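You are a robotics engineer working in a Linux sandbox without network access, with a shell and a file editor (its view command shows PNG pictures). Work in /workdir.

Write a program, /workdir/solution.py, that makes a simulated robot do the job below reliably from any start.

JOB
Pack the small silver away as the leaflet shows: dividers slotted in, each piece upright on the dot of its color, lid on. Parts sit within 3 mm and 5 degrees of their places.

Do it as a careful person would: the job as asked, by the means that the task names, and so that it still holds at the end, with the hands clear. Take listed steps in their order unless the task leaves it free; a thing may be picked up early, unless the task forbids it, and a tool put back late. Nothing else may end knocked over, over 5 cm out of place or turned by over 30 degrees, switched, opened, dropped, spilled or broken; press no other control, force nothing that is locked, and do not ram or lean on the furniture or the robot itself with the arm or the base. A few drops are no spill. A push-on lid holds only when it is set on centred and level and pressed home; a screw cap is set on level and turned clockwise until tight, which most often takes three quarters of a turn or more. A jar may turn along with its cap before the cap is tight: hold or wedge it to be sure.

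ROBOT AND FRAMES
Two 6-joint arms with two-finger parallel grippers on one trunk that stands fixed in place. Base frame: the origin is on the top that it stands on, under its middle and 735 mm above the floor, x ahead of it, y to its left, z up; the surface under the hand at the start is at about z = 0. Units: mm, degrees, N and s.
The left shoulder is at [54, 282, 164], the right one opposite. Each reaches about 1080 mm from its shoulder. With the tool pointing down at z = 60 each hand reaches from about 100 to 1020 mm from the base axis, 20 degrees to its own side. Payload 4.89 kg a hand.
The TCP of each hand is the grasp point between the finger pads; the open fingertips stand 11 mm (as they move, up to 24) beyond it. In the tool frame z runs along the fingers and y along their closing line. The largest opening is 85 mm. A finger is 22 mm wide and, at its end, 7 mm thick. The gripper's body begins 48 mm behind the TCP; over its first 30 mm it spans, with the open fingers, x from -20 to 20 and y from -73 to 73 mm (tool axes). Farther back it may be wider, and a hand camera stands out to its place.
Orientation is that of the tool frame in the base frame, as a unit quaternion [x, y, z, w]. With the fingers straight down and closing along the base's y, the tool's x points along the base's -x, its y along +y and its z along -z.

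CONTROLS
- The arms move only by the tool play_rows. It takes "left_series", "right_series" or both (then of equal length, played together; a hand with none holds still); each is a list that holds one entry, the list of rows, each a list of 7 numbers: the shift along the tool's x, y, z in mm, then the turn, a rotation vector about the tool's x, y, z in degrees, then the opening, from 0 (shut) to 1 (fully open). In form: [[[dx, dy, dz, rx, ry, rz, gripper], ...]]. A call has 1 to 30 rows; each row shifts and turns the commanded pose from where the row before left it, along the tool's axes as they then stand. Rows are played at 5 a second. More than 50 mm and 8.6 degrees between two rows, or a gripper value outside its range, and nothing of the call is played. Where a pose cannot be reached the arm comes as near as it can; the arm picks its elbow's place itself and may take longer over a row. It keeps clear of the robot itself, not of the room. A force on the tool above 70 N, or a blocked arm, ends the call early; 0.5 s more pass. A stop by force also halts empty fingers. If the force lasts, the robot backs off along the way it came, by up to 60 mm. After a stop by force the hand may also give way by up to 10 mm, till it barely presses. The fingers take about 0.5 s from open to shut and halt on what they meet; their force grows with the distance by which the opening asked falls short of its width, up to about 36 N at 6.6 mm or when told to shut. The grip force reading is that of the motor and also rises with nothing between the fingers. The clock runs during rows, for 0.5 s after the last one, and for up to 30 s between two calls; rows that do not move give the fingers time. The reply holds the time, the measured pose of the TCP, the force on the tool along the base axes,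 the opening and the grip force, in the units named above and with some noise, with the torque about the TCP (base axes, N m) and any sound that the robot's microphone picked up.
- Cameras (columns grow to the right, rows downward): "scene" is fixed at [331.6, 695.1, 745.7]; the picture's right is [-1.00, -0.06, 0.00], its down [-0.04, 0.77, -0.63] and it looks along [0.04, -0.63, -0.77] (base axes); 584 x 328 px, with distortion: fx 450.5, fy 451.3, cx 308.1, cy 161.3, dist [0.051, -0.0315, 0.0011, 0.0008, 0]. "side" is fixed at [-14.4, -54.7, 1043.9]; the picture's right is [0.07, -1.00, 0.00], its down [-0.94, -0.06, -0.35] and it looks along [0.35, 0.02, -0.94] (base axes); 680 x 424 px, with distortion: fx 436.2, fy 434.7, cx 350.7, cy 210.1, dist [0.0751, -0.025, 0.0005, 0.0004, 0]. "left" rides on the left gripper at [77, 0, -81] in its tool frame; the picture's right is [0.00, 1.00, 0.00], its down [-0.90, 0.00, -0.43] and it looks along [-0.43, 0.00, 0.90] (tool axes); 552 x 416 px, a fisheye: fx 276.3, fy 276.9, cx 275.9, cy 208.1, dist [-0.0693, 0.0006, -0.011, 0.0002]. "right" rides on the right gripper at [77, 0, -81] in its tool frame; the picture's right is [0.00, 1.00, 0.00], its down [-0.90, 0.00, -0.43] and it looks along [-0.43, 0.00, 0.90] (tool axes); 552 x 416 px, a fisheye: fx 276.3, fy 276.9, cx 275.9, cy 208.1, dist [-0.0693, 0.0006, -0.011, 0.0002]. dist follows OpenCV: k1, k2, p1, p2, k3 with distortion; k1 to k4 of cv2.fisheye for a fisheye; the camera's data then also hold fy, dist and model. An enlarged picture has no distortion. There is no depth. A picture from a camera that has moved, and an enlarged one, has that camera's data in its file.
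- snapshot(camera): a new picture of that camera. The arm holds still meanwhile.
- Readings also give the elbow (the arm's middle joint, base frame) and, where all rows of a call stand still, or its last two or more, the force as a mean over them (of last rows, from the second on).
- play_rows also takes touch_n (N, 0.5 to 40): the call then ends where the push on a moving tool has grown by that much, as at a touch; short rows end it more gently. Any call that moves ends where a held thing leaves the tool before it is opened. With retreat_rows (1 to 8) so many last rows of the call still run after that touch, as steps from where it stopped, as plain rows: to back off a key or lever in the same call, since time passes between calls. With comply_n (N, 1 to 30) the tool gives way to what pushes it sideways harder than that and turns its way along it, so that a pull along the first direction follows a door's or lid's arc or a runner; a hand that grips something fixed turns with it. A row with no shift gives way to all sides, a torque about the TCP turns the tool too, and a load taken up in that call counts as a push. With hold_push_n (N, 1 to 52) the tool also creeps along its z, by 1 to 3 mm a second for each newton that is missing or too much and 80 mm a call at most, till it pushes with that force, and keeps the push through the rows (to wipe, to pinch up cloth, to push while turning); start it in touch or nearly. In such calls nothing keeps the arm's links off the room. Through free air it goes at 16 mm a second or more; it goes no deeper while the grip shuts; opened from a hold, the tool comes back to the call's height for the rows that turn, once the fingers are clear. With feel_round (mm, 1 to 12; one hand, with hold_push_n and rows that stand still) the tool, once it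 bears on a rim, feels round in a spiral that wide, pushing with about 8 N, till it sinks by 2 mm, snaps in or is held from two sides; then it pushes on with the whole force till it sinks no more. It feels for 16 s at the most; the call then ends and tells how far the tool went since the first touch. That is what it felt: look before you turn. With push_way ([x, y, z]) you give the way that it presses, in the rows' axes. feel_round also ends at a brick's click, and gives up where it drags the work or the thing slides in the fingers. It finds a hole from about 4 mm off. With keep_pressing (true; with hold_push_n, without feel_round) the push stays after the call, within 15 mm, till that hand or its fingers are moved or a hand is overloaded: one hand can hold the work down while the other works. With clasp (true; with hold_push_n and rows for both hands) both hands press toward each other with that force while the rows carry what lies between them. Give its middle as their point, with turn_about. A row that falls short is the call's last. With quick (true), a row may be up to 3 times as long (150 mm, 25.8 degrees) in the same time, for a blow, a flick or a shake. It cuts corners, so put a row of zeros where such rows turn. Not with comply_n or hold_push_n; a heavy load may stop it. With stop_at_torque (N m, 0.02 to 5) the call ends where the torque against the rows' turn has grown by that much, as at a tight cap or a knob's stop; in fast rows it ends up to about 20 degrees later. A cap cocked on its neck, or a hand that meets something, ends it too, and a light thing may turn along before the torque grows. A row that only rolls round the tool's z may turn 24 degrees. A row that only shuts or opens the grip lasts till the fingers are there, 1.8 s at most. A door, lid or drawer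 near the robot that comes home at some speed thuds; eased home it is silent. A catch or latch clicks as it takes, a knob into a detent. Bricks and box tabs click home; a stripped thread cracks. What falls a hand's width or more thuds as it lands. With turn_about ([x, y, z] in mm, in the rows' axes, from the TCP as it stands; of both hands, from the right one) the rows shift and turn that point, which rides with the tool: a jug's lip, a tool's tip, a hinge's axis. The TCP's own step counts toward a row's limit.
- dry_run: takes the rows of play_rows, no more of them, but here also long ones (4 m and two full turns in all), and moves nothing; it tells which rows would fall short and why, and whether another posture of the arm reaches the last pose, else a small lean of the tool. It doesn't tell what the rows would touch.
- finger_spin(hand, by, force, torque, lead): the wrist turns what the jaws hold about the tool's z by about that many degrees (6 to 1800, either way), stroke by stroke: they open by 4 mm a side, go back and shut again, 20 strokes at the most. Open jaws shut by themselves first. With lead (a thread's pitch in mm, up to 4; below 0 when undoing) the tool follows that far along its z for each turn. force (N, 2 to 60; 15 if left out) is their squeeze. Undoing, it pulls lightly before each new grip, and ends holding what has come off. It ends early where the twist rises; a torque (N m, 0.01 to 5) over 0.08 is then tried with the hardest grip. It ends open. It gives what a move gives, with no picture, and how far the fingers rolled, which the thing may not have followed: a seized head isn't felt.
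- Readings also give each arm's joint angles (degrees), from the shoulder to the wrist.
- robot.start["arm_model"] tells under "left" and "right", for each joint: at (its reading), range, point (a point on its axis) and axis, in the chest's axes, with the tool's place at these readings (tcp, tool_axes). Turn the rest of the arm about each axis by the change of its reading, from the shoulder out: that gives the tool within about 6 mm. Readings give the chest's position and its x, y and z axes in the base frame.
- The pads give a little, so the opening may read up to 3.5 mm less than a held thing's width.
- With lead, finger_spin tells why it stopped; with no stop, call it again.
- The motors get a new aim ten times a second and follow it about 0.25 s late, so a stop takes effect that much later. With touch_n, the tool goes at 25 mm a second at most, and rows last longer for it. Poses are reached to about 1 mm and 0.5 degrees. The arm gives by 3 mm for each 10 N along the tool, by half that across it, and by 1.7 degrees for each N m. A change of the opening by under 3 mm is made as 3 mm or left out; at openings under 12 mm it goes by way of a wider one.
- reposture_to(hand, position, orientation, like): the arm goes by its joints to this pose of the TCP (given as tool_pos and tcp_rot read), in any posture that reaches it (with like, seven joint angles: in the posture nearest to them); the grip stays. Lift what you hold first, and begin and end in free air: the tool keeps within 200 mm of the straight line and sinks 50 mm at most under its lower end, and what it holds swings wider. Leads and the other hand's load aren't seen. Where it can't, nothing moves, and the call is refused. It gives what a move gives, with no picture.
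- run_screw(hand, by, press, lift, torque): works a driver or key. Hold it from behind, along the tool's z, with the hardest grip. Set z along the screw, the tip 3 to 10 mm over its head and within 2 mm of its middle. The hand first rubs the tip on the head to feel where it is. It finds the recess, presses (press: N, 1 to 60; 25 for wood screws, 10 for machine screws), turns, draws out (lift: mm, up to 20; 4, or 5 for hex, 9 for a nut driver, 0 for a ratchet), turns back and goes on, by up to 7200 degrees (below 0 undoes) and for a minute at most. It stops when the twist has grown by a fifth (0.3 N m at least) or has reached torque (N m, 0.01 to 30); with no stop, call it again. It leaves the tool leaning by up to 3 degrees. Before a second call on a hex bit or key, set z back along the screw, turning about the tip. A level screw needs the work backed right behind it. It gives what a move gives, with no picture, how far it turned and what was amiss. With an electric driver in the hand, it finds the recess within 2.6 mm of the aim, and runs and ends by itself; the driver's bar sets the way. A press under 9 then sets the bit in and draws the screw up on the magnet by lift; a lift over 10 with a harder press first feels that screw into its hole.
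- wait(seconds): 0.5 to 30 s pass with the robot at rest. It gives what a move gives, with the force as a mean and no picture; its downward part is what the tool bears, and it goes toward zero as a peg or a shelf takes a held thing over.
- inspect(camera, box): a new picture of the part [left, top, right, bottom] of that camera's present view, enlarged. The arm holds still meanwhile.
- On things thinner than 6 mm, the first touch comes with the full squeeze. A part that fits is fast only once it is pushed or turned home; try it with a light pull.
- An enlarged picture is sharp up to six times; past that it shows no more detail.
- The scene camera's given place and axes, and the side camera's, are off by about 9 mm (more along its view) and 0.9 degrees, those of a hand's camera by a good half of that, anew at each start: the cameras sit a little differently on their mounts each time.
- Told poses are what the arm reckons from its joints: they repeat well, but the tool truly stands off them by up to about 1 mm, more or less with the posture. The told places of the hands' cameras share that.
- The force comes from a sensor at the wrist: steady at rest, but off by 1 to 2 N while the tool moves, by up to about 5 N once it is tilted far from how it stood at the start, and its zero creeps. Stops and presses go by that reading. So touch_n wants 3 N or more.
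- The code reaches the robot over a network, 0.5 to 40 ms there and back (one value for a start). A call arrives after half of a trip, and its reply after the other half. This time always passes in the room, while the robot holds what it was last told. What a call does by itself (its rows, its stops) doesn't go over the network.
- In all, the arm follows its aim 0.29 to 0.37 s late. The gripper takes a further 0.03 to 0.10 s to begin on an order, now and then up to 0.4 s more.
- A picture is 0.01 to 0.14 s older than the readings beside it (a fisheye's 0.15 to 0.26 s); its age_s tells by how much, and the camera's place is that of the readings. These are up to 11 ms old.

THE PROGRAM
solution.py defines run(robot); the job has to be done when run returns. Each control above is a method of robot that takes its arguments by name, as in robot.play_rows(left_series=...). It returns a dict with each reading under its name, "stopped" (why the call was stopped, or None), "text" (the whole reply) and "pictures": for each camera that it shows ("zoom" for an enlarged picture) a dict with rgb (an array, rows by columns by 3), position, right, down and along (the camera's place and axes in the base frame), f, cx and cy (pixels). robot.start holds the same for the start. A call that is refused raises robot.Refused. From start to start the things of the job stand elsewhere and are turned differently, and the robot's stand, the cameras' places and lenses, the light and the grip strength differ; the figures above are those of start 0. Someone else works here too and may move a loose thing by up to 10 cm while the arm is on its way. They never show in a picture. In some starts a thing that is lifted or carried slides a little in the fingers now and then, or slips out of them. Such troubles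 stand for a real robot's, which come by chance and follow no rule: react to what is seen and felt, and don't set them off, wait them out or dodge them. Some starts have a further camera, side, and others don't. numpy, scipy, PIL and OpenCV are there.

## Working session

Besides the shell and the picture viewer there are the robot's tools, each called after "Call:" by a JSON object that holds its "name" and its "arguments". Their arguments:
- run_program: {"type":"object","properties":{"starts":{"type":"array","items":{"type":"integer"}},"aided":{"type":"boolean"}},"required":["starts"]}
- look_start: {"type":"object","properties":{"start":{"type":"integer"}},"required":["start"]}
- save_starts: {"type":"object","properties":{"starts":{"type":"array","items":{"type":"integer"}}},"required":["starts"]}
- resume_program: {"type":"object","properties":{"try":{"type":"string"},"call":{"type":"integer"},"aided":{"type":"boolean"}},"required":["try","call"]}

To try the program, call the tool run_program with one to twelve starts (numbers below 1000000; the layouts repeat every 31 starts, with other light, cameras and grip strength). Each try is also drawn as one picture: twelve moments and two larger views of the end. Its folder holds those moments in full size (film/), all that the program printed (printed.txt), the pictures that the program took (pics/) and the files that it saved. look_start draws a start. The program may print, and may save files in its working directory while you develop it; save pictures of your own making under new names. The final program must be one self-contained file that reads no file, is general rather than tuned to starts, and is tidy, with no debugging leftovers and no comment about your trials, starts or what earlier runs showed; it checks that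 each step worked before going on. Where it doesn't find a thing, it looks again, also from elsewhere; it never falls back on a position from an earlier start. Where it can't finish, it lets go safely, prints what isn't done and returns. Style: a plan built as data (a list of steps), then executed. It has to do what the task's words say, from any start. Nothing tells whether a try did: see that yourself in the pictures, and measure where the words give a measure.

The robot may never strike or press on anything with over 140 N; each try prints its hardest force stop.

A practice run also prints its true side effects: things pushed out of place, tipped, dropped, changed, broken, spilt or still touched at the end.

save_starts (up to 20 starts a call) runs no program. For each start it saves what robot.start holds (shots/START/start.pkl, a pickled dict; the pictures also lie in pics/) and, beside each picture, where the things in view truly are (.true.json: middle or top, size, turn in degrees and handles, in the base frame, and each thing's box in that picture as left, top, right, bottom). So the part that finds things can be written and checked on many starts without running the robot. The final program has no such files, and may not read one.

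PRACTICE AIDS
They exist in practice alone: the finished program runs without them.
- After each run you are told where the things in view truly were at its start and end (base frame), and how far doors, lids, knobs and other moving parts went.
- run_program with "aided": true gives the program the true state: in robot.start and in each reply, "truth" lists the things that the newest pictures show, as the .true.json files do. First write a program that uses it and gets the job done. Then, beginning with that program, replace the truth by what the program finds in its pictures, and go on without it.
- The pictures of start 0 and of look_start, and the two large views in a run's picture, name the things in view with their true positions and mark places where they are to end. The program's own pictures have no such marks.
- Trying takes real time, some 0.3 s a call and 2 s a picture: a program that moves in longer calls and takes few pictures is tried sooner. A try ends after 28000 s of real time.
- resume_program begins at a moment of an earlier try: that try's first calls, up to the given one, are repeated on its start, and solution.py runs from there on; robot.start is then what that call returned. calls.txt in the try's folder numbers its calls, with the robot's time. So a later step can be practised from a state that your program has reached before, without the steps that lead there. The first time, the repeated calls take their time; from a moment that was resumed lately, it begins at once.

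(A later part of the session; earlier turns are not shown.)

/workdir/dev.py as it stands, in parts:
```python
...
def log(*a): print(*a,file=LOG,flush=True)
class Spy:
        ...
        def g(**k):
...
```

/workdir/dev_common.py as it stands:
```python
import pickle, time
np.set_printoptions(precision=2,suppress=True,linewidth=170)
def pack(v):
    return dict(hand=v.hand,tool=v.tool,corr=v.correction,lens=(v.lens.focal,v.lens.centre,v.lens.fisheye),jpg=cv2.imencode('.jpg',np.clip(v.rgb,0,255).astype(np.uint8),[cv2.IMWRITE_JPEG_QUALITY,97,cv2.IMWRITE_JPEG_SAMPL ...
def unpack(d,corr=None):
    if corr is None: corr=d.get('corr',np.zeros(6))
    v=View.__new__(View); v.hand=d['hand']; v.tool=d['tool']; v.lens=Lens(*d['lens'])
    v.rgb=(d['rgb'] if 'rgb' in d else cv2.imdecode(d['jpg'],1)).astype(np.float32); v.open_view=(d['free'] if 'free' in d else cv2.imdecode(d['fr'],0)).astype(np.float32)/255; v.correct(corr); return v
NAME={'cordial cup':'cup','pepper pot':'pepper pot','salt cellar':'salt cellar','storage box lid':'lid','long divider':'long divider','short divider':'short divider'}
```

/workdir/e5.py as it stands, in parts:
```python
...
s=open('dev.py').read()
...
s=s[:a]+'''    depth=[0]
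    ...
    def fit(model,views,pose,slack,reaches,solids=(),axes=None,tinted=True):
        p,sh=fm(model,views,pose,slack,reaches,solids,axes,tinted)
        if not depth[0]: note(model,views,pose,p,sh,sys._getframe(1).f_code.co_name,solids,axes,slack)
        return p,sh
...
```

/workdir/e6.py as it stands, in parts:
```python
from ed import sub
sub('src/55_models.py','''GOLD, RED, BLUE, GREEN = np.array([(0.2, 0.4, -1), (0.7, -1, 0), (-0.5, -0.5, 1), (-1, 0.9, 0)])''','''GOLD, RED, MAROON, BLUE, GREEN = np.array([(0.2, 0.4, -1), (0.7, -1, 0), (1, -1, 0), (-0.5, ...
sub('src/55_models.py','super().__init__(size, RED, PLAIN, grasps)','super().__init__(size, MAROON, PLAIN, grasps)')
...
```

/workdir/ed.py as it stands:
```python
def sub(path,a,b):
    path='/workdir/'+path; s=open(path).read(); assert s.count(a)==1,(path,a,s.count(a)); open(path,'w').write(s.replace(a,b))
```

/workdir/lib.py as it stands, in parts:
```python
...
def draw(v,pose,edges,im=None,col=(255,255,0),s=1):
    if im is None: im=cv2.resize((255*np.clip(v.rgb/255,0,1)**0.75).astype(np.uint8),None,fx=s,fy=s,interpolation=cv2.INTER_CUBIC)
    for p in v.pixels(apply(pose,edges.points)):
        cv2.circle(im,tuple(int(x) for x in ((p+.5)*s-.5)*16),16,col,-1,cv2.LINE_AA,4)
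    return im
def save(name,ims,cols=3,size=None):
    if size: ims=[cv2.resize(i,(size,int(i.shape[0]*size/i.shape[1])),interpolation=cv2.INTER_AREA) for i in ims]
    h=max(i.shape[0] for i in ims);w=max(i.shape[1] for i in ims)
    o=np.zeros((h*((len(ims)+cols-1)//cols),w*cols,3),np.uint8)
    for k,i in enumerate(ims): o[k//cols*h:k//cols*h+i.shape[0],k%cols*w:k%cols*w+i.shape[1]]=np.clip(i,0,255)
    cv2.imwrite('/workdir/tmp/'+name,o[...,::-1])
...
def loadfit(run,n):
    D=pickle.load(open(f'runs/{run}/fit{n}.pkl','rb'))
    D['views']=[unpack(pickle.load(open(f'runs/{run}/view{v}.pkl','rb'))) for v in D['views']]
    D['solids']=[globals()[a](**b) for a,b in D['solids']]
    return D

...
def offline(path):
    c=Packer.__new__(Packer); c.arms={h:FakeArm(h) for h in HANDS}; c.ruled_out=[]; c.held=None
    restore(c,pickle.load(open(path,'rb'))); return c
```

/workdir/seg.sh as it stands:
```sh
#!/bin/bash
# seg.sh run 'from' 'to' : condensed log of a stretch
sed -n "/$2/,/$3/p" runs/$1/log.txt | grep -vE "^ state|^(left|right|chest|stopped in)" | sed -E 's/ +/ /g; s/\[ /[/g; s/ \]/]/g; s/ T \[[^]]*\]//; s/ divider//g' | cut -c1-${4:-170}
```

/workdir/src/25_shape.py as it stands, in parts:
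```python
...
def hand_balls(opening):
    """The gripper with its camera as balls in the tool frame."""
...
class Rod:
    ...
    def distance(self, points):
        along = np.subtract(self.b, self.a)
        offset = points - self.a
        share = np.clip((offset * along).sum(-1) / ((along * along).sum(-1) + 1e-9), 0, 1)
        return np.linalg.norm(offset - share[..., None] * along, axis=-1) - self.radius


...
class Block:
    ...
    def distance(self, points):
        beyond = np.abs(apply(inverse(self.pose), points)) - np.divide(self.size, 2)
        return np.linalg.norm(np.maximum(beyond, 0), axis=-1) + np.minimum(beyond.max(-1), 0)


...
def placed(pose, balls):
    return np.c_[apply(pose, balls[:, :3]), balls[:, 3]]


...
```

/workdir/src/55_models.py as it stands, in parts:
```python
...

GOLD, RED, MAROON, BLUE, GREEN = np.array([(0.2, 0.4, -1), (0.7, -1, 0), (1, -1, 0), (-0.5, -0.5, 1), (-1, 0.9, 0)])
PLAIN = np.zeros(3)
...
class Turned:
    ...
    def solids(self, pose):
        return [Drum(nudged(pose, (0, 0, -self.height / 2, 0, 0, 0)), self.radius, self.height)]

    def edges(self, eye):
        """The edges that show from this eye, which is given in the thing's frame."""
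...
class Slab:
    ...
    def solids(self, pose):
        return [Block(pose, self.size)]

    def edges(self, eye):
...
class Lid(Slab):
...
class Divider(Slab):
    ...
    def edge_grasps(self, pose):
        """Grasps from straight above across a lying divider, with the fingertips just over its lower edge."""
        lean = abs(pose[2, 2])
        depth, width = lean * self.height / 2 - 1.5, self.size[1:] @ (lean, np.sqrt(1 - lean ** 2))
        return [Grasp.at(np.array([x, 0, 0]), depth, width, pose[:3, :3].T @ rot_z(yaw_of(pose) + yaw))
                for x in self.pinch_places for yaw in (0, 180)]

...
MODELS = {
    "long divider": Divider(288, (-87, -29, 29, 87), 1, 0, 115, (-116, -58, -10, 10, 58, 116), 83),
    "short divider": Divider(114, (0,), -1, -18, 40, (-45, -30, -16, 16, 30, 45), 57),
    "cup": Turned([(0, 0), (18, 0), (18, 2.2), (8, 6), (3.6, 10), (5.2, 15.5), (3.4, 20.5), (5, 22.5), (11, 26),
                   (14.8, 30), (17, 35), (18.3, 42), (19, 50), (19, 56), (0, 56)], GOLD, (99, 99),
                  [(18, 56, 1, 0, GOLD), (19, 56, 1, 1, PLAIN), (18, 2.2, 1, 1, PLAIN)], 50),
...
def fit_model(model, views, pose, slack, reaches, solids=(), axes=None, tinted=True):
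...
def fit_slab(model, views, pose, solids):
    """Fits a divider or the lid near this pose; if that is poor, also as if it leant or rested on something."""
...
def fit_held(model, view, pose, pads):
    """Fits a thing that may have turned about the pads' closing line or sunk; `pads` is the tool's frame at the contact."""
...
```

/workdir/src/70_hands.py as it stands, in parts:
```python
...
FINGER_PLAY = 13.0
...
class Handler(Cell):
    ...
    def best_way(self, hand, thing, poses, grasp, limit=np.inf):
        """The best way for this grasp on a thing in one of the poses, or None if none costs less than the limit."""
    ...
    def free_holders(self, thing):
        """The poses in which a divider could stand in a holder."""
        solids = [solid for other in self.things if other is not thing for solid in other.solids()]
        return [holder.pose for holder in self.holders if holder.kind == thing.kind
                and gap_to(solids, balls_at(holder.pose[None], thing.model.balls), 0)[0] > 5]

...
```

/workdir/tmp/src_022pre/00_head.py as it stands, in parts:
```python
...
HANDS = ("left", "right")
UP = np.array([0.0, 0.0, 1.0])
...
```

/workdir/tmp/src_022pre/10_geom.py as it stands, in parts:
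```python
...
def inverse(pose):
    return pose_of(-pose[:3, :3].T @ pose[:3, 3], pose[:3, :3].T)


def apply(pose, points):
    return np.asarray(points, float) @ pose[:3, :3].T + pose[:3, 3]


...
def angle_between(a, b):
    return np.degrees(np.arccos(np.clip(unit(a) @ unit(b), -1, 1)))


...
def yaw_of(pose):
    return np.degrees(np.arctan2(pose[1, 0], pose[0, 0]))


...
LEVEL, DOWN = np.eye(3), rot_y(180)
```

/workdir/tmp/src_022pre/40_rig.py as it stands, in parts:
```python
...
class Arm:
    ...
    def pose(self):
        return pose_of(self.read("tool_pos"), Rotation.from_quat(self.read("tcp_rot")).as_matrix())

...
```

```bash
cd /workdir && for s in 104 111 106 114 112; do echo $s; ./seg.sh 024_start$s "== check the" "== take" 190 | grep -vE "measure|brought|fit_box|find_box" | head -40; done
```

```text
104
== check the pieces and put the lid on c932 894s
 fit127 c975 slab lid sh=0.89 at=[403.1 46.3 40.] mv=3.4/0.3 t=0.0 y=-90.1 err=[0.1 -0.7 -0.] tt=0
 next_move c975 0.1s lid [403.13 46.28 40.] tilt 0 -> left cost 1.0/0.5 slant 0 legs 2 goals 1 [234.44 46.52 50.35]
 fit128 c979 confirm lid sh=0.60 at=[402.7 47.2 40.] mv=1.0/0.2 t=0.0 y=-90.0 err=[-0.3 0.2 -0.] tt=0
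 fit129 c989 confirm lid sh=0.41 at=[402.7 46.2 40.] mv=0.4/0.1 t=0.0 y=-90.1 err=[-0.3 -0.8 -0.] tt=0
 pick c991 11.1s opening 23.5 F [1.2 0.3 -2.5]
 fit130 c995 held lid sh=0.39 at=[239.9 45.9 157.7] mv=4.9/8.1 t=8.3 y=-89.6 err=[3.2 -0.1 -0.5] tt=0
 fit131 c998 held lid sh=0.71 at=[229. 46.6 158.8] mv=5.2/8.1 t=8.1 y=-90.2 err=[-0.3 -0.3 -0.4] tt=8
 fit132 c1001 held lid sh=0.28 at=[234.2 46.1 157.7] mv=0.0/0.0 t=0.2 y=-89.6 err=[-0.7 0.1 -0.3] tt=0
!! check the pieces and put the lid on: the lid has slid in the fingers
 fit133 c1002 held lid sh=0.31 at=[234.2 46.1 157.7] mv=0.0/0.0 t=0.2 y=-89.6 err=[-0.7 0.1 -0.3] tt=0
 call 1014 {'touch_n': 5} pos [403.9, 45.6, 102.0] F [1.3, 0.1, -1.1] touch []
 lower c1014 7.8s short -0.3 goal [403.13 46.28 40.] -90.13
 put_back c1016 12.8s done
 fit154 c1059 slab lid sh=0.88 at=[403.2 45.6 40.] mv=0.7/0.1 t=0.0 y=-90.3 err=[-0.8 -0.4 -0.] tt=0
 next_move c1059 0.1s lid [403.22 45.62 40.] tilt 0 -> left cost 0.6/0.3 slant 0 legs 2 goals 1 [234.44 46.52 50.35]
 fit155 c1063 confirm lid sh=0.78 at=[403.6 45.5 40.] mv=0.4/0.0 t=0.0 y=-90.3 err=[-0.4 -0.5 -0.] tt=0
 fit156 c1073 confirm lid sh=0.72 at=[403.8 45.8 40.] mv=0.6/0.0 t=0.0 y=-90.3 err=[-0.2 -0.2 -0.] tt=0
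 pick c1075 10.2s opening 23.5 F [0.9 -0.1 -1.9]
 fit157 c1079 held lid sh=0.62 at=[235.1 46.4 157.4] mv=0.0/0.0 t=0.3 y=-89.8 err=[0. -0.6 0.4] tt=1
 call 1089 {'touch_n': 5} pos [234.4, 47.0, 113.5] F [1.2, 0.1, -1.5] touch []
 lower c1089 7.5s short 1.0 goal [234.44 46.52 50.35] -90.07
 call 1090 {'hold_push_n': 28} pos [234.5, 46.7, 113.2] F [-0.6, 5.3, 24.3] []
 press_home c1090 1.6s short 0.7
 fit158 c1099 slab lid sh=0.65 at=[234.4 46.4 50.5] mv=0.2/0.3 t=0.3 y=-89.9 err=[-0.6 -0.6 -0.5] tt=0
== take the hands away c1099 1031s
111
== check the pieces and put the lid on c968 955s
 fit140 c1001 slab lid sh=0.93 at=[402.9 46.7 40.] mv=5.4/1.0 t=0.0 y=-90.1 err=[-0.1 -0.3 -0.] tt=0
 next_move c1001 0.1s lid [402.92 46.72 40.] tilt 0 -> left cost 0.7/0.4 slant 0 legs 2 goals 1 [234.87 46.57 51.41]
 fit141 c1005 confirm lid sh=0.79 at=[402.8 47. 40.] mv=0.3/0.0 t=0.0 y=-90.1 err=[-0.2 -0. -0.] tt=0
 fit142 c1015 confirm lid sh=0.58 at=[403.7 46. 40.] mv=1.0/0.1 t=0.0 y=-90.0 err=[0.7 -1. -0.] tt=0
 pick c1017 10.6s opening 23.4 F [-0.3 -1. -2.9]
 fit143 c1021 held lid sh=0.25 at=[234.7 47.3 158.5] mv=0.0/0.0 t=0.4 y=-90.2 err=[-0.2 0.3 0.5] tt=1
!! check the pieces and put the lid on: the lid has slid in the fingers
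 fit144 c1022 held lid sh=0.25 at=[234.7 47.3 158.5] mv=0.0/0.0 t=0.4 y=-90.2 err=[-0.2 0.3 -0.5] tt=1
 call 1034 {'touch_n': 5} pos [403.3, 46.5, 106.1] F [0.1, 0.6, -2.0] touch []
 lower c1034 8.5s short 4.1 goal [402.92 46.72 40.] -90.10
 put_back c1036 13.8s done
 fit165 c1083 slab lid sh=0.89 at=[404.2 45.8 40.] mv=1.6/1.9 t=0.0 y=-88.2 err=[0.2 -0.2 0.] tt=0
 next_move c1083 0.0s lid [404.19 45.81 40.] tilt 0 -> right cost 0.1/0.0 slant 0 legs 2 goals 1 [234.69 46.58 51.07]
 fit166 c1087 confirm lid sh=0.90 at=[404. 45.6 40.] mv=0.3/0.0 t=0.0 y=-88.2 err=[-0. -0.4 0.] tt=0
 fit167 c1097 confirm lid sh=0.54 at=[404.3 45.2 40.] mv=0.7/0.0 t=0.0 y=-88.2 err=[0.3 -0.8 -0.] tt=0
 pick c1099 9.5s opening 23.4 F [0.4 -0.3 -1.]
 fit168 c1103 held lid sh=0.39 at=[234.6 45.5 157.9] mv=0.0/0.0 t=0.5 y=-90.0 err=[-0.4 0.6 -0.1] tt=1
 call 1109 {'touch_n': 5} pos [234.7, 46.9, 112.7] F [-0.1, -0.2, -1.4] touch []
 lower c1109 6.4s short 0.1 goal [234.69 46.58 51.07] -90.04
 call 1110 {'hold_push_n': 28} pos [234.8, 47.3, 112.4] F [-4.3, -6.9, 26.9] []
 press_home c1110 1.9s short -0.2
 fit169 c1119 slab lid sh=0.80 at=[234.9 46.8 51.3] mv=0.4/0.2 t=0.2 y=-89.9 err=[-0. -0.1 0.3] tt=0
== take the hands away c1119 1078s
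106
== check the pieces and put the lid on c915 897s
 fit129 c948 slab lid sh=0.86 at=[402.3 46.3 40.] mv=5.2/0.3 t=0.0 y=-90.1 err=[-0.7 -0.7 0.] tt=0
 next_move c948 0.1s lid [402.34 46.25 40.] tilt 0 -> right cost 0.1/0.0 slant 0 legs 2 goals 1 [234.46 46.07 51.92]
 fit130 c952 confirm lid sh=0.76 at=[402.8 45.8 40.] mv=0.7/0.0 t=0.0 y=-90.1 err=[-0.2 -1.2 0.] tt=0
 fit131 c962 confirm lid sh=0.50 at=[402.8 44.3 40.] mv=2.0/0.1 t=0.0 y=-90.1 err=[-0.2 -2.7 0.] tt=0
 pick c964 10.2s opening 23.7 F [-0.4 0.2 -2.7]
 fit132 c968 held lid sh=0.39 at=[235.1 46.6 158.7] mv=0.7/0.5 t=0.3 y=-90.6 err=[0.1 -0.4 -0.3] tt=1
 call 978 {'touch_n': 5} pos [233.7, 46.3, 113.1] F [-0.1, 0.3, -2.9] touch []
 lower c978 7.7s short -0.6 goal [234.46 46.07 51.92] -90.12
 call 979 {'hold_push_n': 28} pos [233.7, 46.7, 112.9] F [-1.9, -7.8, 26.9] []
 press_home c979 1.7s short -0.8
 fit133 c988 slab lid sh=0.91 at=[234.1 46.7 51.6] mv=0.8/0.2 t=0.2 y=-90.2 err=[0.1 -1.3 0.6] tt=0
== take the hands away c988 959s
114
== check the pieces and put the lid on c905 882s
 fit125 c942 slab lid sh=0.87 at=[403.2 76.7 40.] mv=3.4/0.1 t=0.0 y=-89.9 err=[0.2 -0.3 0.] tt=0
 next_move c942 0.1s lid [403.25 76.69 40.] tilt 0 -> left cost 0.7/0.4 slant 0 legs 2 goals 1 [235.38 46.4 50.52]
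 fit126 c946 confirm lid sh=0.89 at=[403.2 76.7 40.] mv=0.0/0.1 t=0.0 y=-90.0 err=[0.2 -0.3 0.] tt=0
 fit127 c956 confirm lid sh=0.74 at=[403. 76.4 40.] mv=0.4/0.0 t=0.0 y=-90.0 err=[-0. -0.6 0.] tt=0
 pick c958 10.6s opening 23.6 F [-1.6 0.4 -1.6]
 fit128 c962 held lid sh=0.36 at=[235.4 45.8 158.1] mv=0.0/0.0 t=0.0 y=-90.1 err=[0.4 -0.2 0.1] tt=0
 call 972 {'touch_n': 5} pos [235.6, 45.6, 112.4] F [-1.7, 0.1, -1.4] touch []
 lower c972 7.1s short 0.6 goal [235.38 46.4 50.52] -90.02
 call 973 {'hold_push_n': 28} pos [235.8, 45.5, 111.5] F [-6.3, 3.5, 25.4] []
 press_home c973 1.6s short -0.3
 fit129 c982 slab lid sh=0.79 at=[236.2 45.5 50.6] mv=1.2/0.3 t=0.3 y=-90.0 err=[0.2 -0.5 -0.4] tt=0
== take the hands away c982 950s
112
== check the pieces and put the lid on c921 915s
 fit125 c954 slab lid sh=0.88 at=[403.9 47.1 40.] mv=3.6/0.1 t=0.0 y=-89.9 err=[0.9 0.1 0.] tt=0
 next_move c954 0.1s lid [403.94 47.06 40.] tilt 0 -> left cost 0.8/0.4 slant 0 legs 2 goals 1 [235.7 47.04 51.04]
 fit126 c958 confirm lid sh=0.93 at=[403.7 47. 40.] mv=0.2/0.1 t=0.0 y=-90.0 err=[0.7 0. 0.] tt=0
 fit127 c968 confirm lid sh=0.58 at=[403.8 46.4 40.] mv=0.7/0.1 t=0.0 y=-90.0 err=[0.8 -0.6 0.] tt=0
 pick c970 11.6s opening 23.5 F [0. 0. -2.3]
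 fit128 c974 held lid sh=0.50 at=[236.2 46.5 157.] mv=0.0/0.0 t=0.3 y=-89.7 err=[1.1 0.5 0.] tt=0
 call 984 {'touch_n': 5} pos [235.3, 46.6, 144.7] F [-0.3, 0.2, -1.3] touch []
 lower c984 8.2s short 31.5 goal [235.7 47.04 51.04] -90.00
 call 985 {'hold_push_n': 28} pos [235.7, 45.9, 144.2] F [-5.3, 5.9, 25.8] []
 call 986 {'hold_push_n': 7} pos [235.2, 48.0, 144.2] F [-1.1, 1.8, 5.3] []
 call 987 {'hold_push_n': 28} pos [235.4, 47.8, 144.2] F [-4.6, 5.5, 24.2] []
 call 988 {'hold_push_n': 7} pos [234.0, 46.9, 143.8] F [-1.6, 1.2, 7.2] []
 call 989 {'hold_push_n': 28} pos [234.1, 46.8, 143.8] F [-4.6, 4.4, 25.2] []
 press_home c989 16.0s short 30.6
!! check the pieces and put the lid on: the lid does not go down
 pull_free c991 2.1s free -0.7 now [-0.6 0.3 -2.5]
 fit129 c994 held lid sh=0.68 at=[235.1 46.7 154.4] mv=3.4/3.8 t=0.5 y=-86.5 err=[0.2 -0.3 0.4] tt=0
 call 1006 {'touch_n': 5} pos [403.4, 46.9, 106.2] F [-0.5, 0.3, -1.7] touch []
 lower c1006 8.6s short 0.6 goal [403.94 47.06 40.] -89.93
 put_back c1008 15.1s done
 fit150 c1051 slab lid sh=0.95 at=[404.2 46.5 40.] mv=0.6/0.1 t=0.0 y=-89.8 err=[0.2 0.5 0.] tt=0
 next_move c1051 0.1s lid [404.23 46.54 40.] tilt 0 -> left cost 0.1/0.0 slant 0 legs 2 goals 1 [236.46 46.37 51.04]
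 fit151 c1055 confirm lid sh=0.90 at=[404.3 46.3 40.] mv=0.3/0.0 t=0.0 y=-89.8 err=[0.3 0.3 0.] tt=0
 fit152 c1065 confirm lid sh=0.57 at=[404.2 45.2 40.] mv=1.3/0.1 t=0.0 y=-89.7 err=[0.2 -0.8 -0.] tt=0
 pick c1067 9.7s opening 23.5 F [-0.4 0.4 -2.]
 fit153 c1071 held lid sh=0.57 at=[236. 46. 158.1] mv=0.3/0.5 t=0.4 y=-89.5 err=[1. 0.1 0.1] tt=0
 call 1081 {'touch_n': 5} pos [236.7, 46.3, 113.9] F [0.0, 1.8, -0.4] touch []
 lower c1081 8.7s short 0.3 goal [236.46 46.37 51.04] -90.01
 call 1082 {'hold_push_n': 28} pos [236.8, 46.1, 113.7] F [-5.2, 6.0, 24.9] []
 press_home c1082 1.9s short 0.1
 fit154 c1091 slab lid sh=0.91 at=[236.4 45.9 50.9] mv=0.5/0.2 t=0.2 y=-90.0 err=[0.4 -0. -0.1] tt=0
== take the hands away c1091 1069s
```

```bash
cd /workdir && cat > vf2.py <<'E'
from lib import *
import sys
ims=[]
for a in sys.argv[1:]:
    run,n=a.split(':'); D=loadfit(run,n); m=MODELS[D['kind']]
    for v in D['views']:
        im=(255*np.clip(v.rgb/255,0,1)**0.7*(0.6+0.4*v.open_view[...,None])).astype(np.uint8)
        im=draw(v,D['out'],m.edges(apply(inverse(D['out']),v.eye)),im,(255,255,0),1)
        cv2.putText(im,a,(5,20),0,0.6,(255,0,0),2); ims.append(im); print(im.shape)
save('a.png',ims,min(3,len(ims)))
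E
python3 vf2.py 024_start104:130 024_start104:132 024_start111:143 024_start114:128 024_start112:128 024_start112:129
```

```text
(552, 552, 3)
(552, 552, 3)
(552, 552, 3)
(552, 552, 3)
(552, 552, 3)
(552, 552, 3)
```

View /workdir/tmp/a.png

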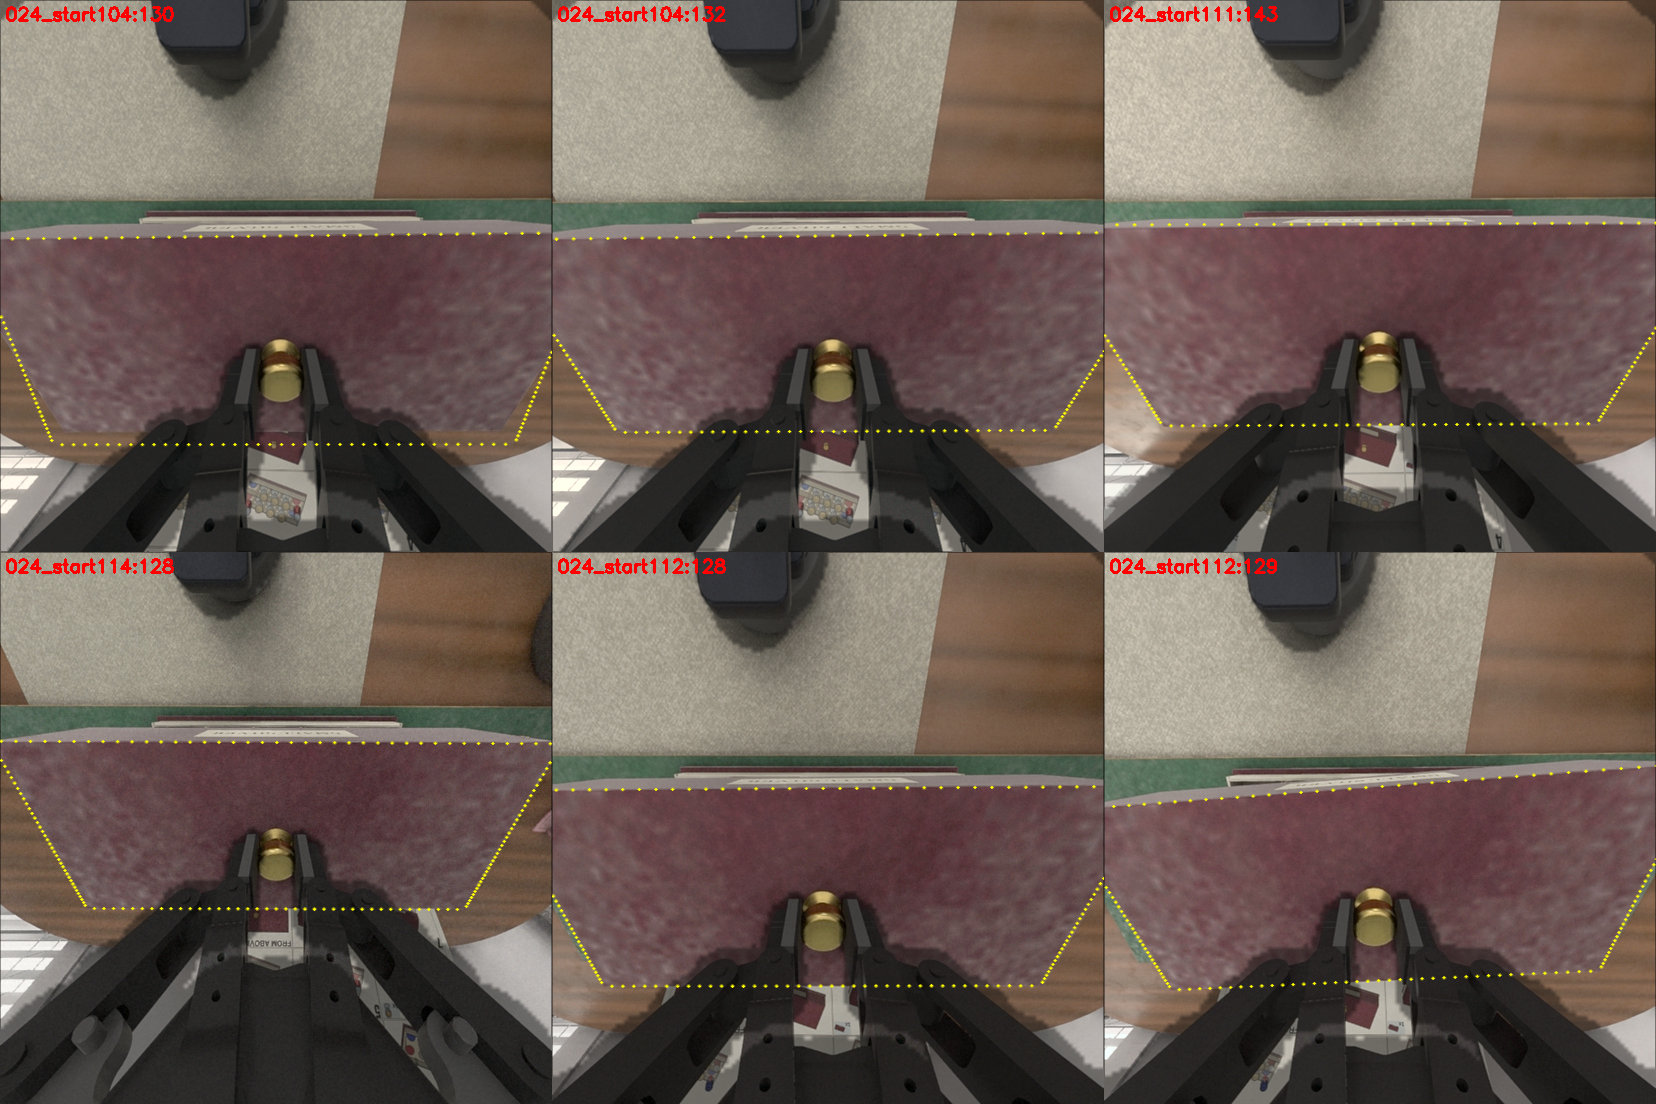

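```bash
cd /workdir && cat > t25.py <<'E'
from lib import *
import re,sys
from multiprocessing import Pool
def cases():
    for d in sorted(glob.glob('runs/02[34]_*')):
        for l in open(d+'/log.txt'):
            m=re.match(r'\s+fit(\d+) c\d+ (\w+) lid',l)
            if m: yield d[5:],int(m[1]),m[2]
TINTS=[(1,-1,0),(0.5,-1.3,0.8),(0.3,-1.5,1.2),(0.6,-2,1.4),(0,-2,2),(0,0,0)]
def one(c):
    run,n,who=c; D=loadfit(run,n); out=[]
    for t in TINTS:
        globals()['MAROON']=np.array(t,float); import lib; lib.MAROON=np.array(t,float)
        m=lib.Lid((306,132,64))
        if who=='held': p,sh=fit_held(m,D['views'][0],D['pose'],D['axes'])
        elif who=='slab': p,sh=fit_slab(m,D['views'],D['pose'],D['solids'])
        else: p,sh=fit_model(m,D['views'],D['pose'],(3,3,0,0,0,2),(4,2,1.2,0.8),D['solids'],LEVEL)
        e=p[:3,3]-D['truth']['centre']+12*p[:3,2]
        out.append((sh,np.linalg.norm(e),angle_between(p[:3,2],UP)-D['truth'].get('tilt',0)))
    return who,run,n,np.array(out)
if __name__=='__main__':
    with Pool(8) as P: R=P.map(one,list(cases()))
    for who in ('held','slab','confirm'):
        A=np.array([r[3] for r in R if r[0]==who]); print(who,len(A))
        print(' min sh',A[:,:,0].min(0),'mean',A[:,:,0].mean(0)); print(' err mean',A[:,:,1].mean(0),'max',A[:,:,1].max(0))
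    for r in R:
        if r[0]=='held': print(r[1],r[2],r[3][:,0],r[3][:,1])
E
nproc; OMP_NUM_THREADS=1 python3 t25.py
```

```text
2
held 22
 min sh [0.19 0.68 0.62 0.7  0.35 0.5 ] mean [0.51 0.81 0.79 0.85 0.65 0.73]
 err mean [0.78 0.84 0.86 0.89 0.94 1.24] max [1.68 1.75 1.9  1.81 2.36 4.88]
slab 28
 min sh [0.69 0.78 0.77 0.8  0.73 0.68] mean [0.87 0.91 0.9  0.91 0.86 0.79]
 err mean [0.74 0.72 0.72 0.72 0.73 0.77] max [1.78 1.79 1.79 1.62 1.79 1.87]
confirm 32
 min sh [0.4  0.5  0.46 0.49 0.39 0.43] mean [0.72 0.74 0.71 0.74 0.64 0.64]
 err mean [0.84 0.68 0.74 0.73 0.8  1.26] max [2.73 1.96 2.   1.95 2.01 3.86]
023_start15 144 [0.5  0.73 0.72 0.74 0.74 0.8 ] [0.42 0.28 0.67 0.73 0.72 1.28]
023_start2 136 [0.6  0.94 0.88 0.93 0.39 0.71] [1.64 1.75 1.9  1.81 1.64 1.64]
023_start2 137 [0.82 0.92 0.8  0.89 0.56 0.75] [1.68 1.71 1.75 1.7  1.84 1.64]
023_start2 161 [0.72 0.77 0.62 0.81 0.35 0.75] [0.5 0.5 0.5 0.5 0.5 0.5]
023_start5 146 [0.67 0.76 0.67 0.75 0.51 0.66] [0.97 0.97 0.97 0.97 0.97 0.97]
023_start7 132 [0.75 0.92 0.87 0.97 0.8  0.8 ] [0.91 0.82 0.82 0.8  0.82 0.8 ]
024_start101 146 [0.66 0.76 0.73 0.75 0.59 0.63] [0.26 0.26 0.26 0.26 0.26 0.26]
024_start104 130 [0.2  0.78 0.85 0.91 0.65 0.86] [0.71 0.67 0.7  0.94 0.71 1.12]
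024_start104 131 [0.7  0.95 0.92 0.96 0.86 0.61] [0.57 0.61 0.79 0.68 0.99 3.27]
024_start104 132 [0.31 0.7  0.85 0.85 0.86 0.78] [0.8 0.8 0.8 0.8 0.8 0.8]
024_start104 133 [0.34 0.75 0.88 0.84 0.84 0.8 ] [0.8 0.8 0.8 0.8 0.8 0.8]
024_start104 157 [0.65 0.76 0.69 0.81 0.48 0.78] [0.72 0.72 0.72 0.72 0.72 0.72]
024_start106 132 [0.37 0.91 0.86 0.9  0.81 0.68] [0.52 1.   0.69 0.68 0.66 1.32]
024_start110 136 [0.71 0.93 0.89 0.97 0.65 0.78] [1.1  1.29 1.2  1.24 1.41 1.27]
024_start111 143 [0.24 0.68 0.65 0.89 0.64 0.67] [0.61 0.61 0.61 1.05 0.61 0.61]
024_start111 144 [0.19 0.71 0.67 0.83 0.69 0.67] [0.61 0.61 0.61 0.46 0.61 0.61]
024_start111 168 [0.38 0.76 0.68 0.9  0.6  0.87] [0.74 0.74 0.74 0.8  0.74 0.57]
024_start112 128 [0.45 0.9  0.9  0.94 0.78 0.6 ] [1.25 1.13 1.29 1.22 1.49 1.25]
024_start112 129 [0.62 0.93 0.87 0.7  0.68 0.5 ] [0.58 0.65 0.73 0.73 2.36 4.88]
024_start112 153 [0.57 0.86 0.83 0.92 0.75 0.82] [1.   1.12 1.14 1.15 1.19 1.2 ]
024_start113 139 [0.42 0.69 0.65 0.71 0.39 0.87] [0.36 0.88 0.78 1.1  0.36 1.35]
024_start114 128 [0.34 0.74 0.82 0.77 0.78 0.67] [0.5 0.5 0.5 0.5 0.5 0.5]
```

```bash
cd /workdir && python3 - <<'E'
from ed import sub
sub('src/55_models.py','GOLD, RED, MAROON, BLUE, GREEN = np.array([(0.2, 0.4, -1), (0.7, -1, 0), (1, -1, 0), (-0.5, -0.5, 1), (-1, 0.9, 0)])','GOLD, RED, MAROON, BLUE, GREEN = np.array([(0.2, 0.4, -1), (0.7, -1, 0), (0.6, -2, 1.4), (-0.5, -0.5, 1), (-1, 0.9, 0)])')
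E
./seg.sh 024_start115 "== pack short divider 1" "== pack short divider 2" 230 | head -70; ./seg.sh 024_start115 "== pack short divider 3" "== take" 200 | head -20; ls runs/024_start115/state*; ls runs/024_start115/film | head -20; cat t20.py
```

```text
== pack short 1 of 4 c215 321s
 fit17 c222 slab short sh=0.96 at=[240.1 316.8 23.] mv=0.3/0.0 t=0.0 y=179.9 err=[0.1 -0.2 0.] tt=0
 next_move c222 0.0s short [240.13 316.8 23.] tilt 0 -> right cost 8.4/5.0 slant 0 legs 2 goals 1 [235.71 -39.94 35.55]
 fit18 c226 confirm short sh=1.00 at=[239.8 317.1 23.] mv=0.4/0.1 t=0.0 y=180.0 err=[-0.2 0.1 0.] tt=0
 fit19 c236 confirm short sh=1.00 at=[239.7 317.1 23.] mv=0.1/0.0 t=0.0 y=180.0 err=[-0.3 0.1 0.] tt=0
!! STOP 238 stopped in row 9 (right hand): the held thing left the tool; the commanded pose is now the measured one
STOP 238 time: 368.0
!! pack short 1 of 4: the right arm was stopped in row 9 (right hand): the held thing left the tool; the commanded pose is now the measured one
 fit_box c253 0.5s [-0.04 -0.07 0.23] -0.00 sh=0.97
 find_box c253 15.6s [235.12 46.92 20.32] -0.01
 stock2 c262 3 ['short']
 candidates c262 4.0s short [242. 302. 9.5]90? [242. 304. 9.5]90? [240. 376. 23.]0? [390. 316. 23.]0? [390. 376. 23.]0? [238. 192. 23.]0? [298. 118. 23.]0? [176. 136. 23.]0?
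 fit20 c268 slab short sh=0.83 at=[240.4 301.8 16.9] mv=7.5/28.7 t=61.4 y=-179.3 err=[0.4 -0.2 -0.1] tt=119
 fit21 c274 slab short sh=0.96 at=[389.8 317.1 23.] mv=0.8/0.1 t=0.0 y=180.0 err=[-0.2 0.1 0.] tt=0
 next_move c274 0.1s short [389.81 317.14 23.] tilt 0 -> right cost 8.3/4.5 slant 0 legs 2 goals 1 [235.11 -40.08 35.32]
 fit22 c281 confirm short sh=0.99 at=[390.1 317.1 23.] mv=0.3/0.0 t=0.0 y=180.0 err=[0.1 0.1 0.] tt=0
 fit23 c291 confirm short sh=0.98 at=[389.7 317.2 23.] mv=0.5/0.0 t=0.0 y=180.0 err=[-0.3 0.2 0.] tt=0
 pick c293 16.7s opening 2.9 F [-0.4 -0.2 -0.4]
 fit24 c297 has_slid True err=[1.2 0.7 1.8] ttilt=3
!! pack short 1 of 4: the short has slid in the fingers
 call 309 {'touch_n': 5} pos [373.6, 317.4, 47.8] F [-0.7, -0.8, 1.9] touch []
 lower c309 9.0s short 5.2 goal [390.57 317.51 23.] 0.07
 call 310 {'hold_push_n': 14} pos [372.8, 317.7, 44.1] F [-2.2, -3.5, 14.2] []
 press_home c310 2.0s short 1.5
 put_back c312 16.0s done
 fit_box c326 0.5s [0.03 0.05 0.23] -0.04 sh=0.97
 find_box c326 13.0s [235.12 46.92 20.32] -0.01
 fit25 c332 slab short sh=0.94 at=[389.5 317.4 23.] mv=1.0/0.1 t=0.0 y=-0.0 err=[-0.5 0.4 0.] tt=0
 next_move c332 0.1s short [389.52 317.43 23.] tilt 0 -> right cost 7.9/4.1 slant 0 legs 2 goals 1 [235.11 -40.08 35.32]
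 fit26 c339 confirm short sh=1.00 at=[390.1 317.3 23.] mv=0.6/0.0 t=0.0 y=179.9 err=[0.1 0.3 0.] tt=0
 fit27 c349 confirm short sh=0.98 at=[389.3 317.3 23.] mv=0.8/0.0 t=0.0 y=179.9 err=[-0.7 0.3 0.] tt=0
 pick c351 16.6s opening 2.9 F [-0.1 0. -0.4]
 fit28 c355 has_slid True err=[0.8 -0.3 16.2] ttilt=1
!! pack short 1 of 4: the short has slid in the fingers
 call 367 {'touch_n': 5} pos [372.9, 317.3, 59.5] F [-0.6, 0.4, 1.0] touch []
 lower c367 8.7s short 16.2 goal [390.57 317.51 23.] 0.07
 call 368 {'hold_push_n': 14} pos [373.0, 318.3, 59.4] F [-1.5, -0.8, 13.4] []
 call 369 {'hold_push_n': 7} pos [372.9, 317.4, 59.3] F [-0.8, -0.9, 6.8] []
 call 370 {'hold_push_n': 14} pos [372.9, 317.6, 59.2] F [-0.7, -0.5, 15.1] []
 call 371 {'hold_push_n': 7} pos [372.3, 316.7, 58.9] F [-1.6, -0.3, 5.8] []
 call 372 {'hold_push_n': 14} pos [372.4, 317.9, 59.1] F [-3.2, -0.3, 13.3] []
 press_home c372 15.8s short 15.8
 put_back c374 30.0s done
 fit_box c388 0.6s [0.08 0.01 0.23] -0.03 sh=0.97
 find_box c388 14.2s [235.12 46.92 20.32] -0.01
 fit29 c394 slab short sh=0.97 at=[389.5 316.9 23.] mv=1.2/0.2 t=0.0 y=0.2 err=[-0.5 -0.1 0.] tt=0
 next_move c394 0.1s short [389.52 316.88 23.] tilt 0 -> right cost 8.0/4.2 slant 0 legs 2 goals 1 [235.11 -40.08 35.32]
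 fit30 c401 confirm short sh=1.00 at=[389.9 317.1 23.] mv=0.4/0.2 t=0.0 y=-179.9 err=[-0.1 0.1 0.] tt=0
 fit31 c411 confirm short sh=1.00 at=[389.7 316.9 23.] mv=0.2/0.0 t=0.0 y=-180.0 err=[-0.3 -0.1 0.] tt=0
 pick c413 19.0s opening 2.9 F [-0.4 -0.2 -0.3]
!! STOP 415 stopped in row 7 (right hand): the held thing left the tool; the commanded pose is now the measured one
STOP 415 time: 704.8
heard: thud
!! pack short 1 of 4: the right arm was stopped in row 7 (right hand): the held thing left the tool; the commanded pose is now the measured one
 fit_box c429 0.5s [-0.01 0.05 0.23] -0.01 sh=0.97
 find_box c429 16.0s [235.12 46.92 20.32] -0.01
 stock3 c438 3 ['short']
 candidates c438 3.9s short [368. 264. 9.5]90? [238. 296. 9.5]90? [390. 376. 23.]0? [242. 376. 23.]0? [238. 194. 23.]0? [62. 520. 1.5]90? [235.11 -40.08 35.32]0? [235.12 17.92 35.32]0?
 fit32 c444 slab short sh=0.86 at=[368.7 265.8 16.3] mv=7.1/6.1 t=87.2 y=-27.8 err=[-0.3 -0.2 1.3] tt=93
 fit33 c450 slab short sh=1.00 at=[240.1 376.9 23.] mv=0.9/0.1 t=0.0 y=-180.0 err=[0.1 -0.1 0.] tt=0
 next_move c450 0.1s short [240.08 376.93 23.] tilt 0 -> right cost 9.3/5.5 slant 0 legs 2 goals 1 [235.11 -40.08 35.32]
 fit34 c457 confirm short sh=1.00 at=[240.2 377. 23.] mv=0.1/0.0 t=0.0 y=180.0 err=[0.2 0. 0.] tt=0
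 fit35 c467 confirm short sh=0.97 at=[239.8 377.3 23.] mv=0.5/0.0 t=0.0 y=179.9 err=[-0.2 0.3 0.] tt=0
 pick c469 17.3s opening 2.9 F [-0.5 -0.4 -0.4]
 fit36 c473 has_slid False err=[1.6 0.3 -0.5] ttilt=0
 fit_box c474 0.1s [0.27 0.38 0.] -0.03 sh=0.87
 fit37 c484 has_slid False err=[1.2 0.6 -0.] ttilt=1
 call 491 {'touch_n': 4} pos [216.8, -39.9, 55.0] F [-0.8, -0.3, 0.8] touch []
 slot_in c491 18.3s short -0.5 goal [235.11 -40.08 35.32] -0.01
 call 497 {'touch_n': 5} pos [203.6, -36.2, 74.2] F [-0.4, -0.5, 1.4] touch []
== pack short 3 of 4 c564 671s
 fit43 c571 slab short sh=0.99 at=[241.2 301.9 17.5] mv=1.0/0.5 t=118.6 y=0.2 err=[1.2 0.9 0.5] tt=118
!! pack short 3 of 4: no way to take the lying short
 fit_box c584 0.6s [0.08 0.02 0.23] -0.02 sh=0.97
 find_box c584 12.2s [235.12 46.92 20.32] -0.01
 fit44 c590 slab short sh=0.96 at=[240.5 301.3 16.7] mv=1.2/0.2 t=118.4 y=0.2 err=[0.5 0.3 -0.3] tt=118
!! pack short 3 of 4: no way to take the lying short
 fit_box c602 0.5s [0.28 0.14 -0.23] -0.02 sh=0.96
 find_box c602 9.8s [235.75 47.06 20.55] -0.03
 fit45 c608 slab short sh=0.99 at=[241.3 301.4 17.3] mv=1.0/0.3 t=118.7 y=0.2 err=[1.3 0.4 0.3] tt=118
!! pack short 3 of 4: no way to take the lying short
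 fit_box c621 0.9s [0.18 -0.03 0.23] -0.01 sh=0.98
 find_box c621 13.3s [235.12 46.92 20.32] -0.01
 fit46 c627 slab short sh=0.93 at=[240.2 301.3 16.7] mv=1.3/0.2 t=118.5 y=0.2 err=[0.2 0.3 -0.3] tt=118
!! pack short 3 of 4: no way to take the lying short
 fit_box c636 0.6s [0.04 0.02 0.] -0.02 sh=0.97
 find_box c636 6.2s [235.12 46.92 20.32] -0.01
 fit47 c642 slab short sh=0.93 at=[240.4 301.2 17.] mv=0.4/0.1 t=118.5 y=0.2 err=[0.4 0.2 0.] tt=118
!! pack short 3 of 4: no way to take the lying short
 fit_box c654 0.6s [0.22 0.28 -0.23] -0.00 sh=0.95
runs/024_start115/state157.pkl
runs/024_start115/state215.pkl
runs/024_start115/state239.pkl
runs/024_start115/state312.pkl
runs/024_start115/state374.pkl
runs/024_start115/state415.pkl
runs/024_start115/state505.pkl
runs/024_start115/state564.pkl
runs/024_start115/state571.pkl
runs/024_start115/state590.pkl
runs/024_start115/state608.pkl
runs/024_start115/state627.pkl
runs/024_start115/state642.pkl
runs/024_start115/state660.pkl
runs/024_start115/state679.pkl
runs/024_start115/state697.pkl
runs/024_start115/state716.pkl
runs/024_start115/state731.pkl
00_0s.png
01_41s.png
02_78s.png
03_120s.png
04_197s.png
05_275s.png
06_430s.png
07_599s.png
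08_793s.png
09_931s.png
10_1091s.png
11_1234s.png
from lib import *
import time
D=pickle.load(open('runs/021_start15/stock3.pkl','rb')); views=[unpack(v) for v in D['views']]
c=offline('runs/021_start15/state322.pkl'); restore(c,D['state'])
c.things=[t for t in c.things if t.kind!='short divider']
t=Thing('short divider',pose_of((384.3,285.3,9.5),rot_z(-4.7)@rot_x(90))); c.things.append(t)
print(c.best_way('left',t,[],t.model.grasps[0]))
for pose in (t.pose,t.pose@pose_of(axes=rot_y(180)),t.pose@pose_of(axes=rot_z(180)),pose_of((240,290,15.5),rot_x(66)),pose_of((240,318,21.5),rot_z(10)@rot_x(90))):
    t.pose=pose; t0=time.time(); pinch,fetch,pose,grasp=c.plan_passing(t); print(fetch.hand,pinch.contact,round(pinch.width,1),round(fetch.cost,1),grasp.contact,time.time()-t0)
    for h,g in ((fetch.hand,pinch),(other_than(fetch.hand),grasp)): print('   ',h,solve_joints(h,pose@g.tool,POSTURE).round(),(pose@g.tool)[:3,3].round())
    qa=solve_joints(fetch.hand,pose@pinch.tool,POSTURE); h=other_than(fetch.hand)
    print('   gap',own_gap(h,solve_joints(h,pose@grasp.tool@pose_of((0,0,-110)),POSTURE),qa[0]), gap_to([Rod(b[:3],b[:3],b[3]) for b in placed(pose@pinch.tool,hand_balls(30))],placed(pose@grasp.tool,hand_balls(36))[None,:,:3],hand_balls(36)[:,3]))
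```

```bash
cd /workdir && cat > t26.py <<'E'
from lib import *
c=offline('runs/024_start115/state571.pkl')
for t in c.things:
    if t.kind=='short divider': print(t.kind,t.centre,t.tilt,yaw_of(t.pose),t.home is not None)
for t in c.things:
    if t.kind=='short divider' and t.tilt>45:
        m=t.model
        print('holders',[p[:3,3] for p in c.free_holders(t)])
        for hand in HANDS:
            for p in m.edge_grasps(t.pose):
                w=c.best_way(hand,t,[t.pose],p,1e9); tool=t.pose@p.tool
                b=placed(tool,hand_balls(p.width+FINGER_PLAY))
                gaps=[(round(float((s.distance(b[:,:3])-b[:,3]).min()),1),type(s).__name__,getattr(s,'pose',np.eye(4))[:3,3].round()) for s in c.solids(t)+[c.mat]]
                print(hand,p.contact[0],round(p.width,1),w and round(w.cost,1),sorted(gaps,key=lambda g:g[0])[:2])
            break
E
python3 t26.py; python3 vf2.py 024_start115:43 024_start115:32
```

```text
short divider [235.74  18.06  35.55] 0.00011459665254114654 -0.026161627984323033 True
short divider [235.11 -40.08  35.32] 0.00011459665254114654 -0.007395797709570429 True
short divider [241.25 301.86  17.48] 118.60578070627541 0.19982554972563515 False
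short divider [368.69 265.8   16.33] 87.21696979676344 -27.81358465969284 False
holders [array([391.19, 377.43,  23.  ]), array([240.01, 316.48,  23.  ]), array([240.13, 377.83,  23.  ]), array([390.57, 317.51,  23.  ])]
left -45 27.8 None [(-2.7, 'Block', array([200., 317.,  14.])), (3.9, 'Block', array([200., 257.,  14.]))]
left -45 27.8 None [(-2.7, 'Block', array([200., 317.,  14.])), (3.9, 'Block', array([200., 257.,  14.]))]
left -30 27.8 None [(-2.6, 'Block', array([200., 317.,  14.])), (3.9, 'Block', array([200., 257.,  14.]))]
left -30 27.8 None [(-2.6, 'Block', array([200., 317.,  14.])), (3.9, 'Block', array([200., 257.,  14.]))]
left -16 27.8 None [(4.7, 'Block', array([316.,  47.,   0.])), (5.5, 'Block', array([200., 317.,  14.]))]
left -16 27.8 None [(4.7, 'Block', array([316.,  47.,   0.])), (5.5, 'Block', array([200., 317.,  14.]))]
left 16 27.8 6.4 [(3.3, 'Block', array([280., 316.,  14.])), (4.8, 'Block', array([316.,  47.,   0.]))]
left 16 27.8 None [(3.3, 'Block', array([280., 316.,  14.])), (4.8, 'Block', array([316.,  47.,   0.]))]
left 30 27.8 None [(-2.2, 'Block', array([280., 316.,  14.])), (4.8, 'Block', array([316.,  47.,   0.]))]
left 30 27.8 None [(-2.2, 'Block', array([280., 316.,  14.])), (4.8, 'Block', array([316.,  47.,   0.]))]
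left 45 27.8 None [(-2.2, 'Block', array([280., 316.,  14.])), (4.9, 'Block', array([316.,  47.,   0.]))]
left 45 27.8 None [(-2.2, 'Block', array([280., 316.,  14.])), (4.9, 'Block', array([316.,  47.,   0.]))]
holders [array([391.19, 377.43,  23.  ]), array([240.13, 377.83,  23.  ]), array([390.57, 317.51,  23.  ])]
left -45 30.1 None [(-1.8, 'Block', array([351., 317.,  14.])), (6.0, 'Block', array([316.,  47.,   0.]))]
left -45 30.1 None [(-1.8, 'Block', array([351., 317.,  14.])), (6.0, 'Block', array([316.,  47.,   0.]))]
left -30 30.1 None [(0.1, 'Block', array([351., 317.,  14.])), (7.4, 'Block', array([316.,  47.,   0.]))]
left -30 30.1 None [(0.1, 'Block', array([351., 317.,  14.])), (7.4, 'Block', array([316.,  47.,   0.]))]
left -16 30.1 1.7 [(6.7, 'Block', array([351., 317.,  14.])), (8.7, 'Block', array([316.,  47.,   0.]))]
left -16 30.1 2.2 [(6.7, 'Block', array([351., 317.,  14.])), (8.7, 'Block', array([316.,  47.,   0.]))]
left 16 30.1 None [(-0.6, 'Block', array([404.,  52.,  40.])), (11.6, 'Block', array([316.,  47.,   0.]))]
left 16 30.1 None [(-0.6, 'Block', array([404.,  52.,  40.])), (11.6, 'Block', array([316.,  47.,   0.]))]
left 30 30.1 None [(-6.9, 'Block', array([404.,  52.,  40.])), (7.6, 'Block', array([430., 256.,  14.]))]
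left 30 30.1 None [(-6.9, 'Block', array([404.,  52.,  40.])), (7.6, 'Block', array([430., 256.,  14.]))]
left 45 30.1 None [(-8.2, 'Block', array([404.,  52.,  40.])), (2.3, 'Block', array([430., 256.,  14.]))]
left 45 30.1 None [(-8.2, 'Block', array([404.,  52.,  40.])), (2.3, 'Block', array([430., 256.,  14.]))]
(552, 552, 3)
(552, 552, 3)
(552, 552, 3)
(552, 552, 3)
```

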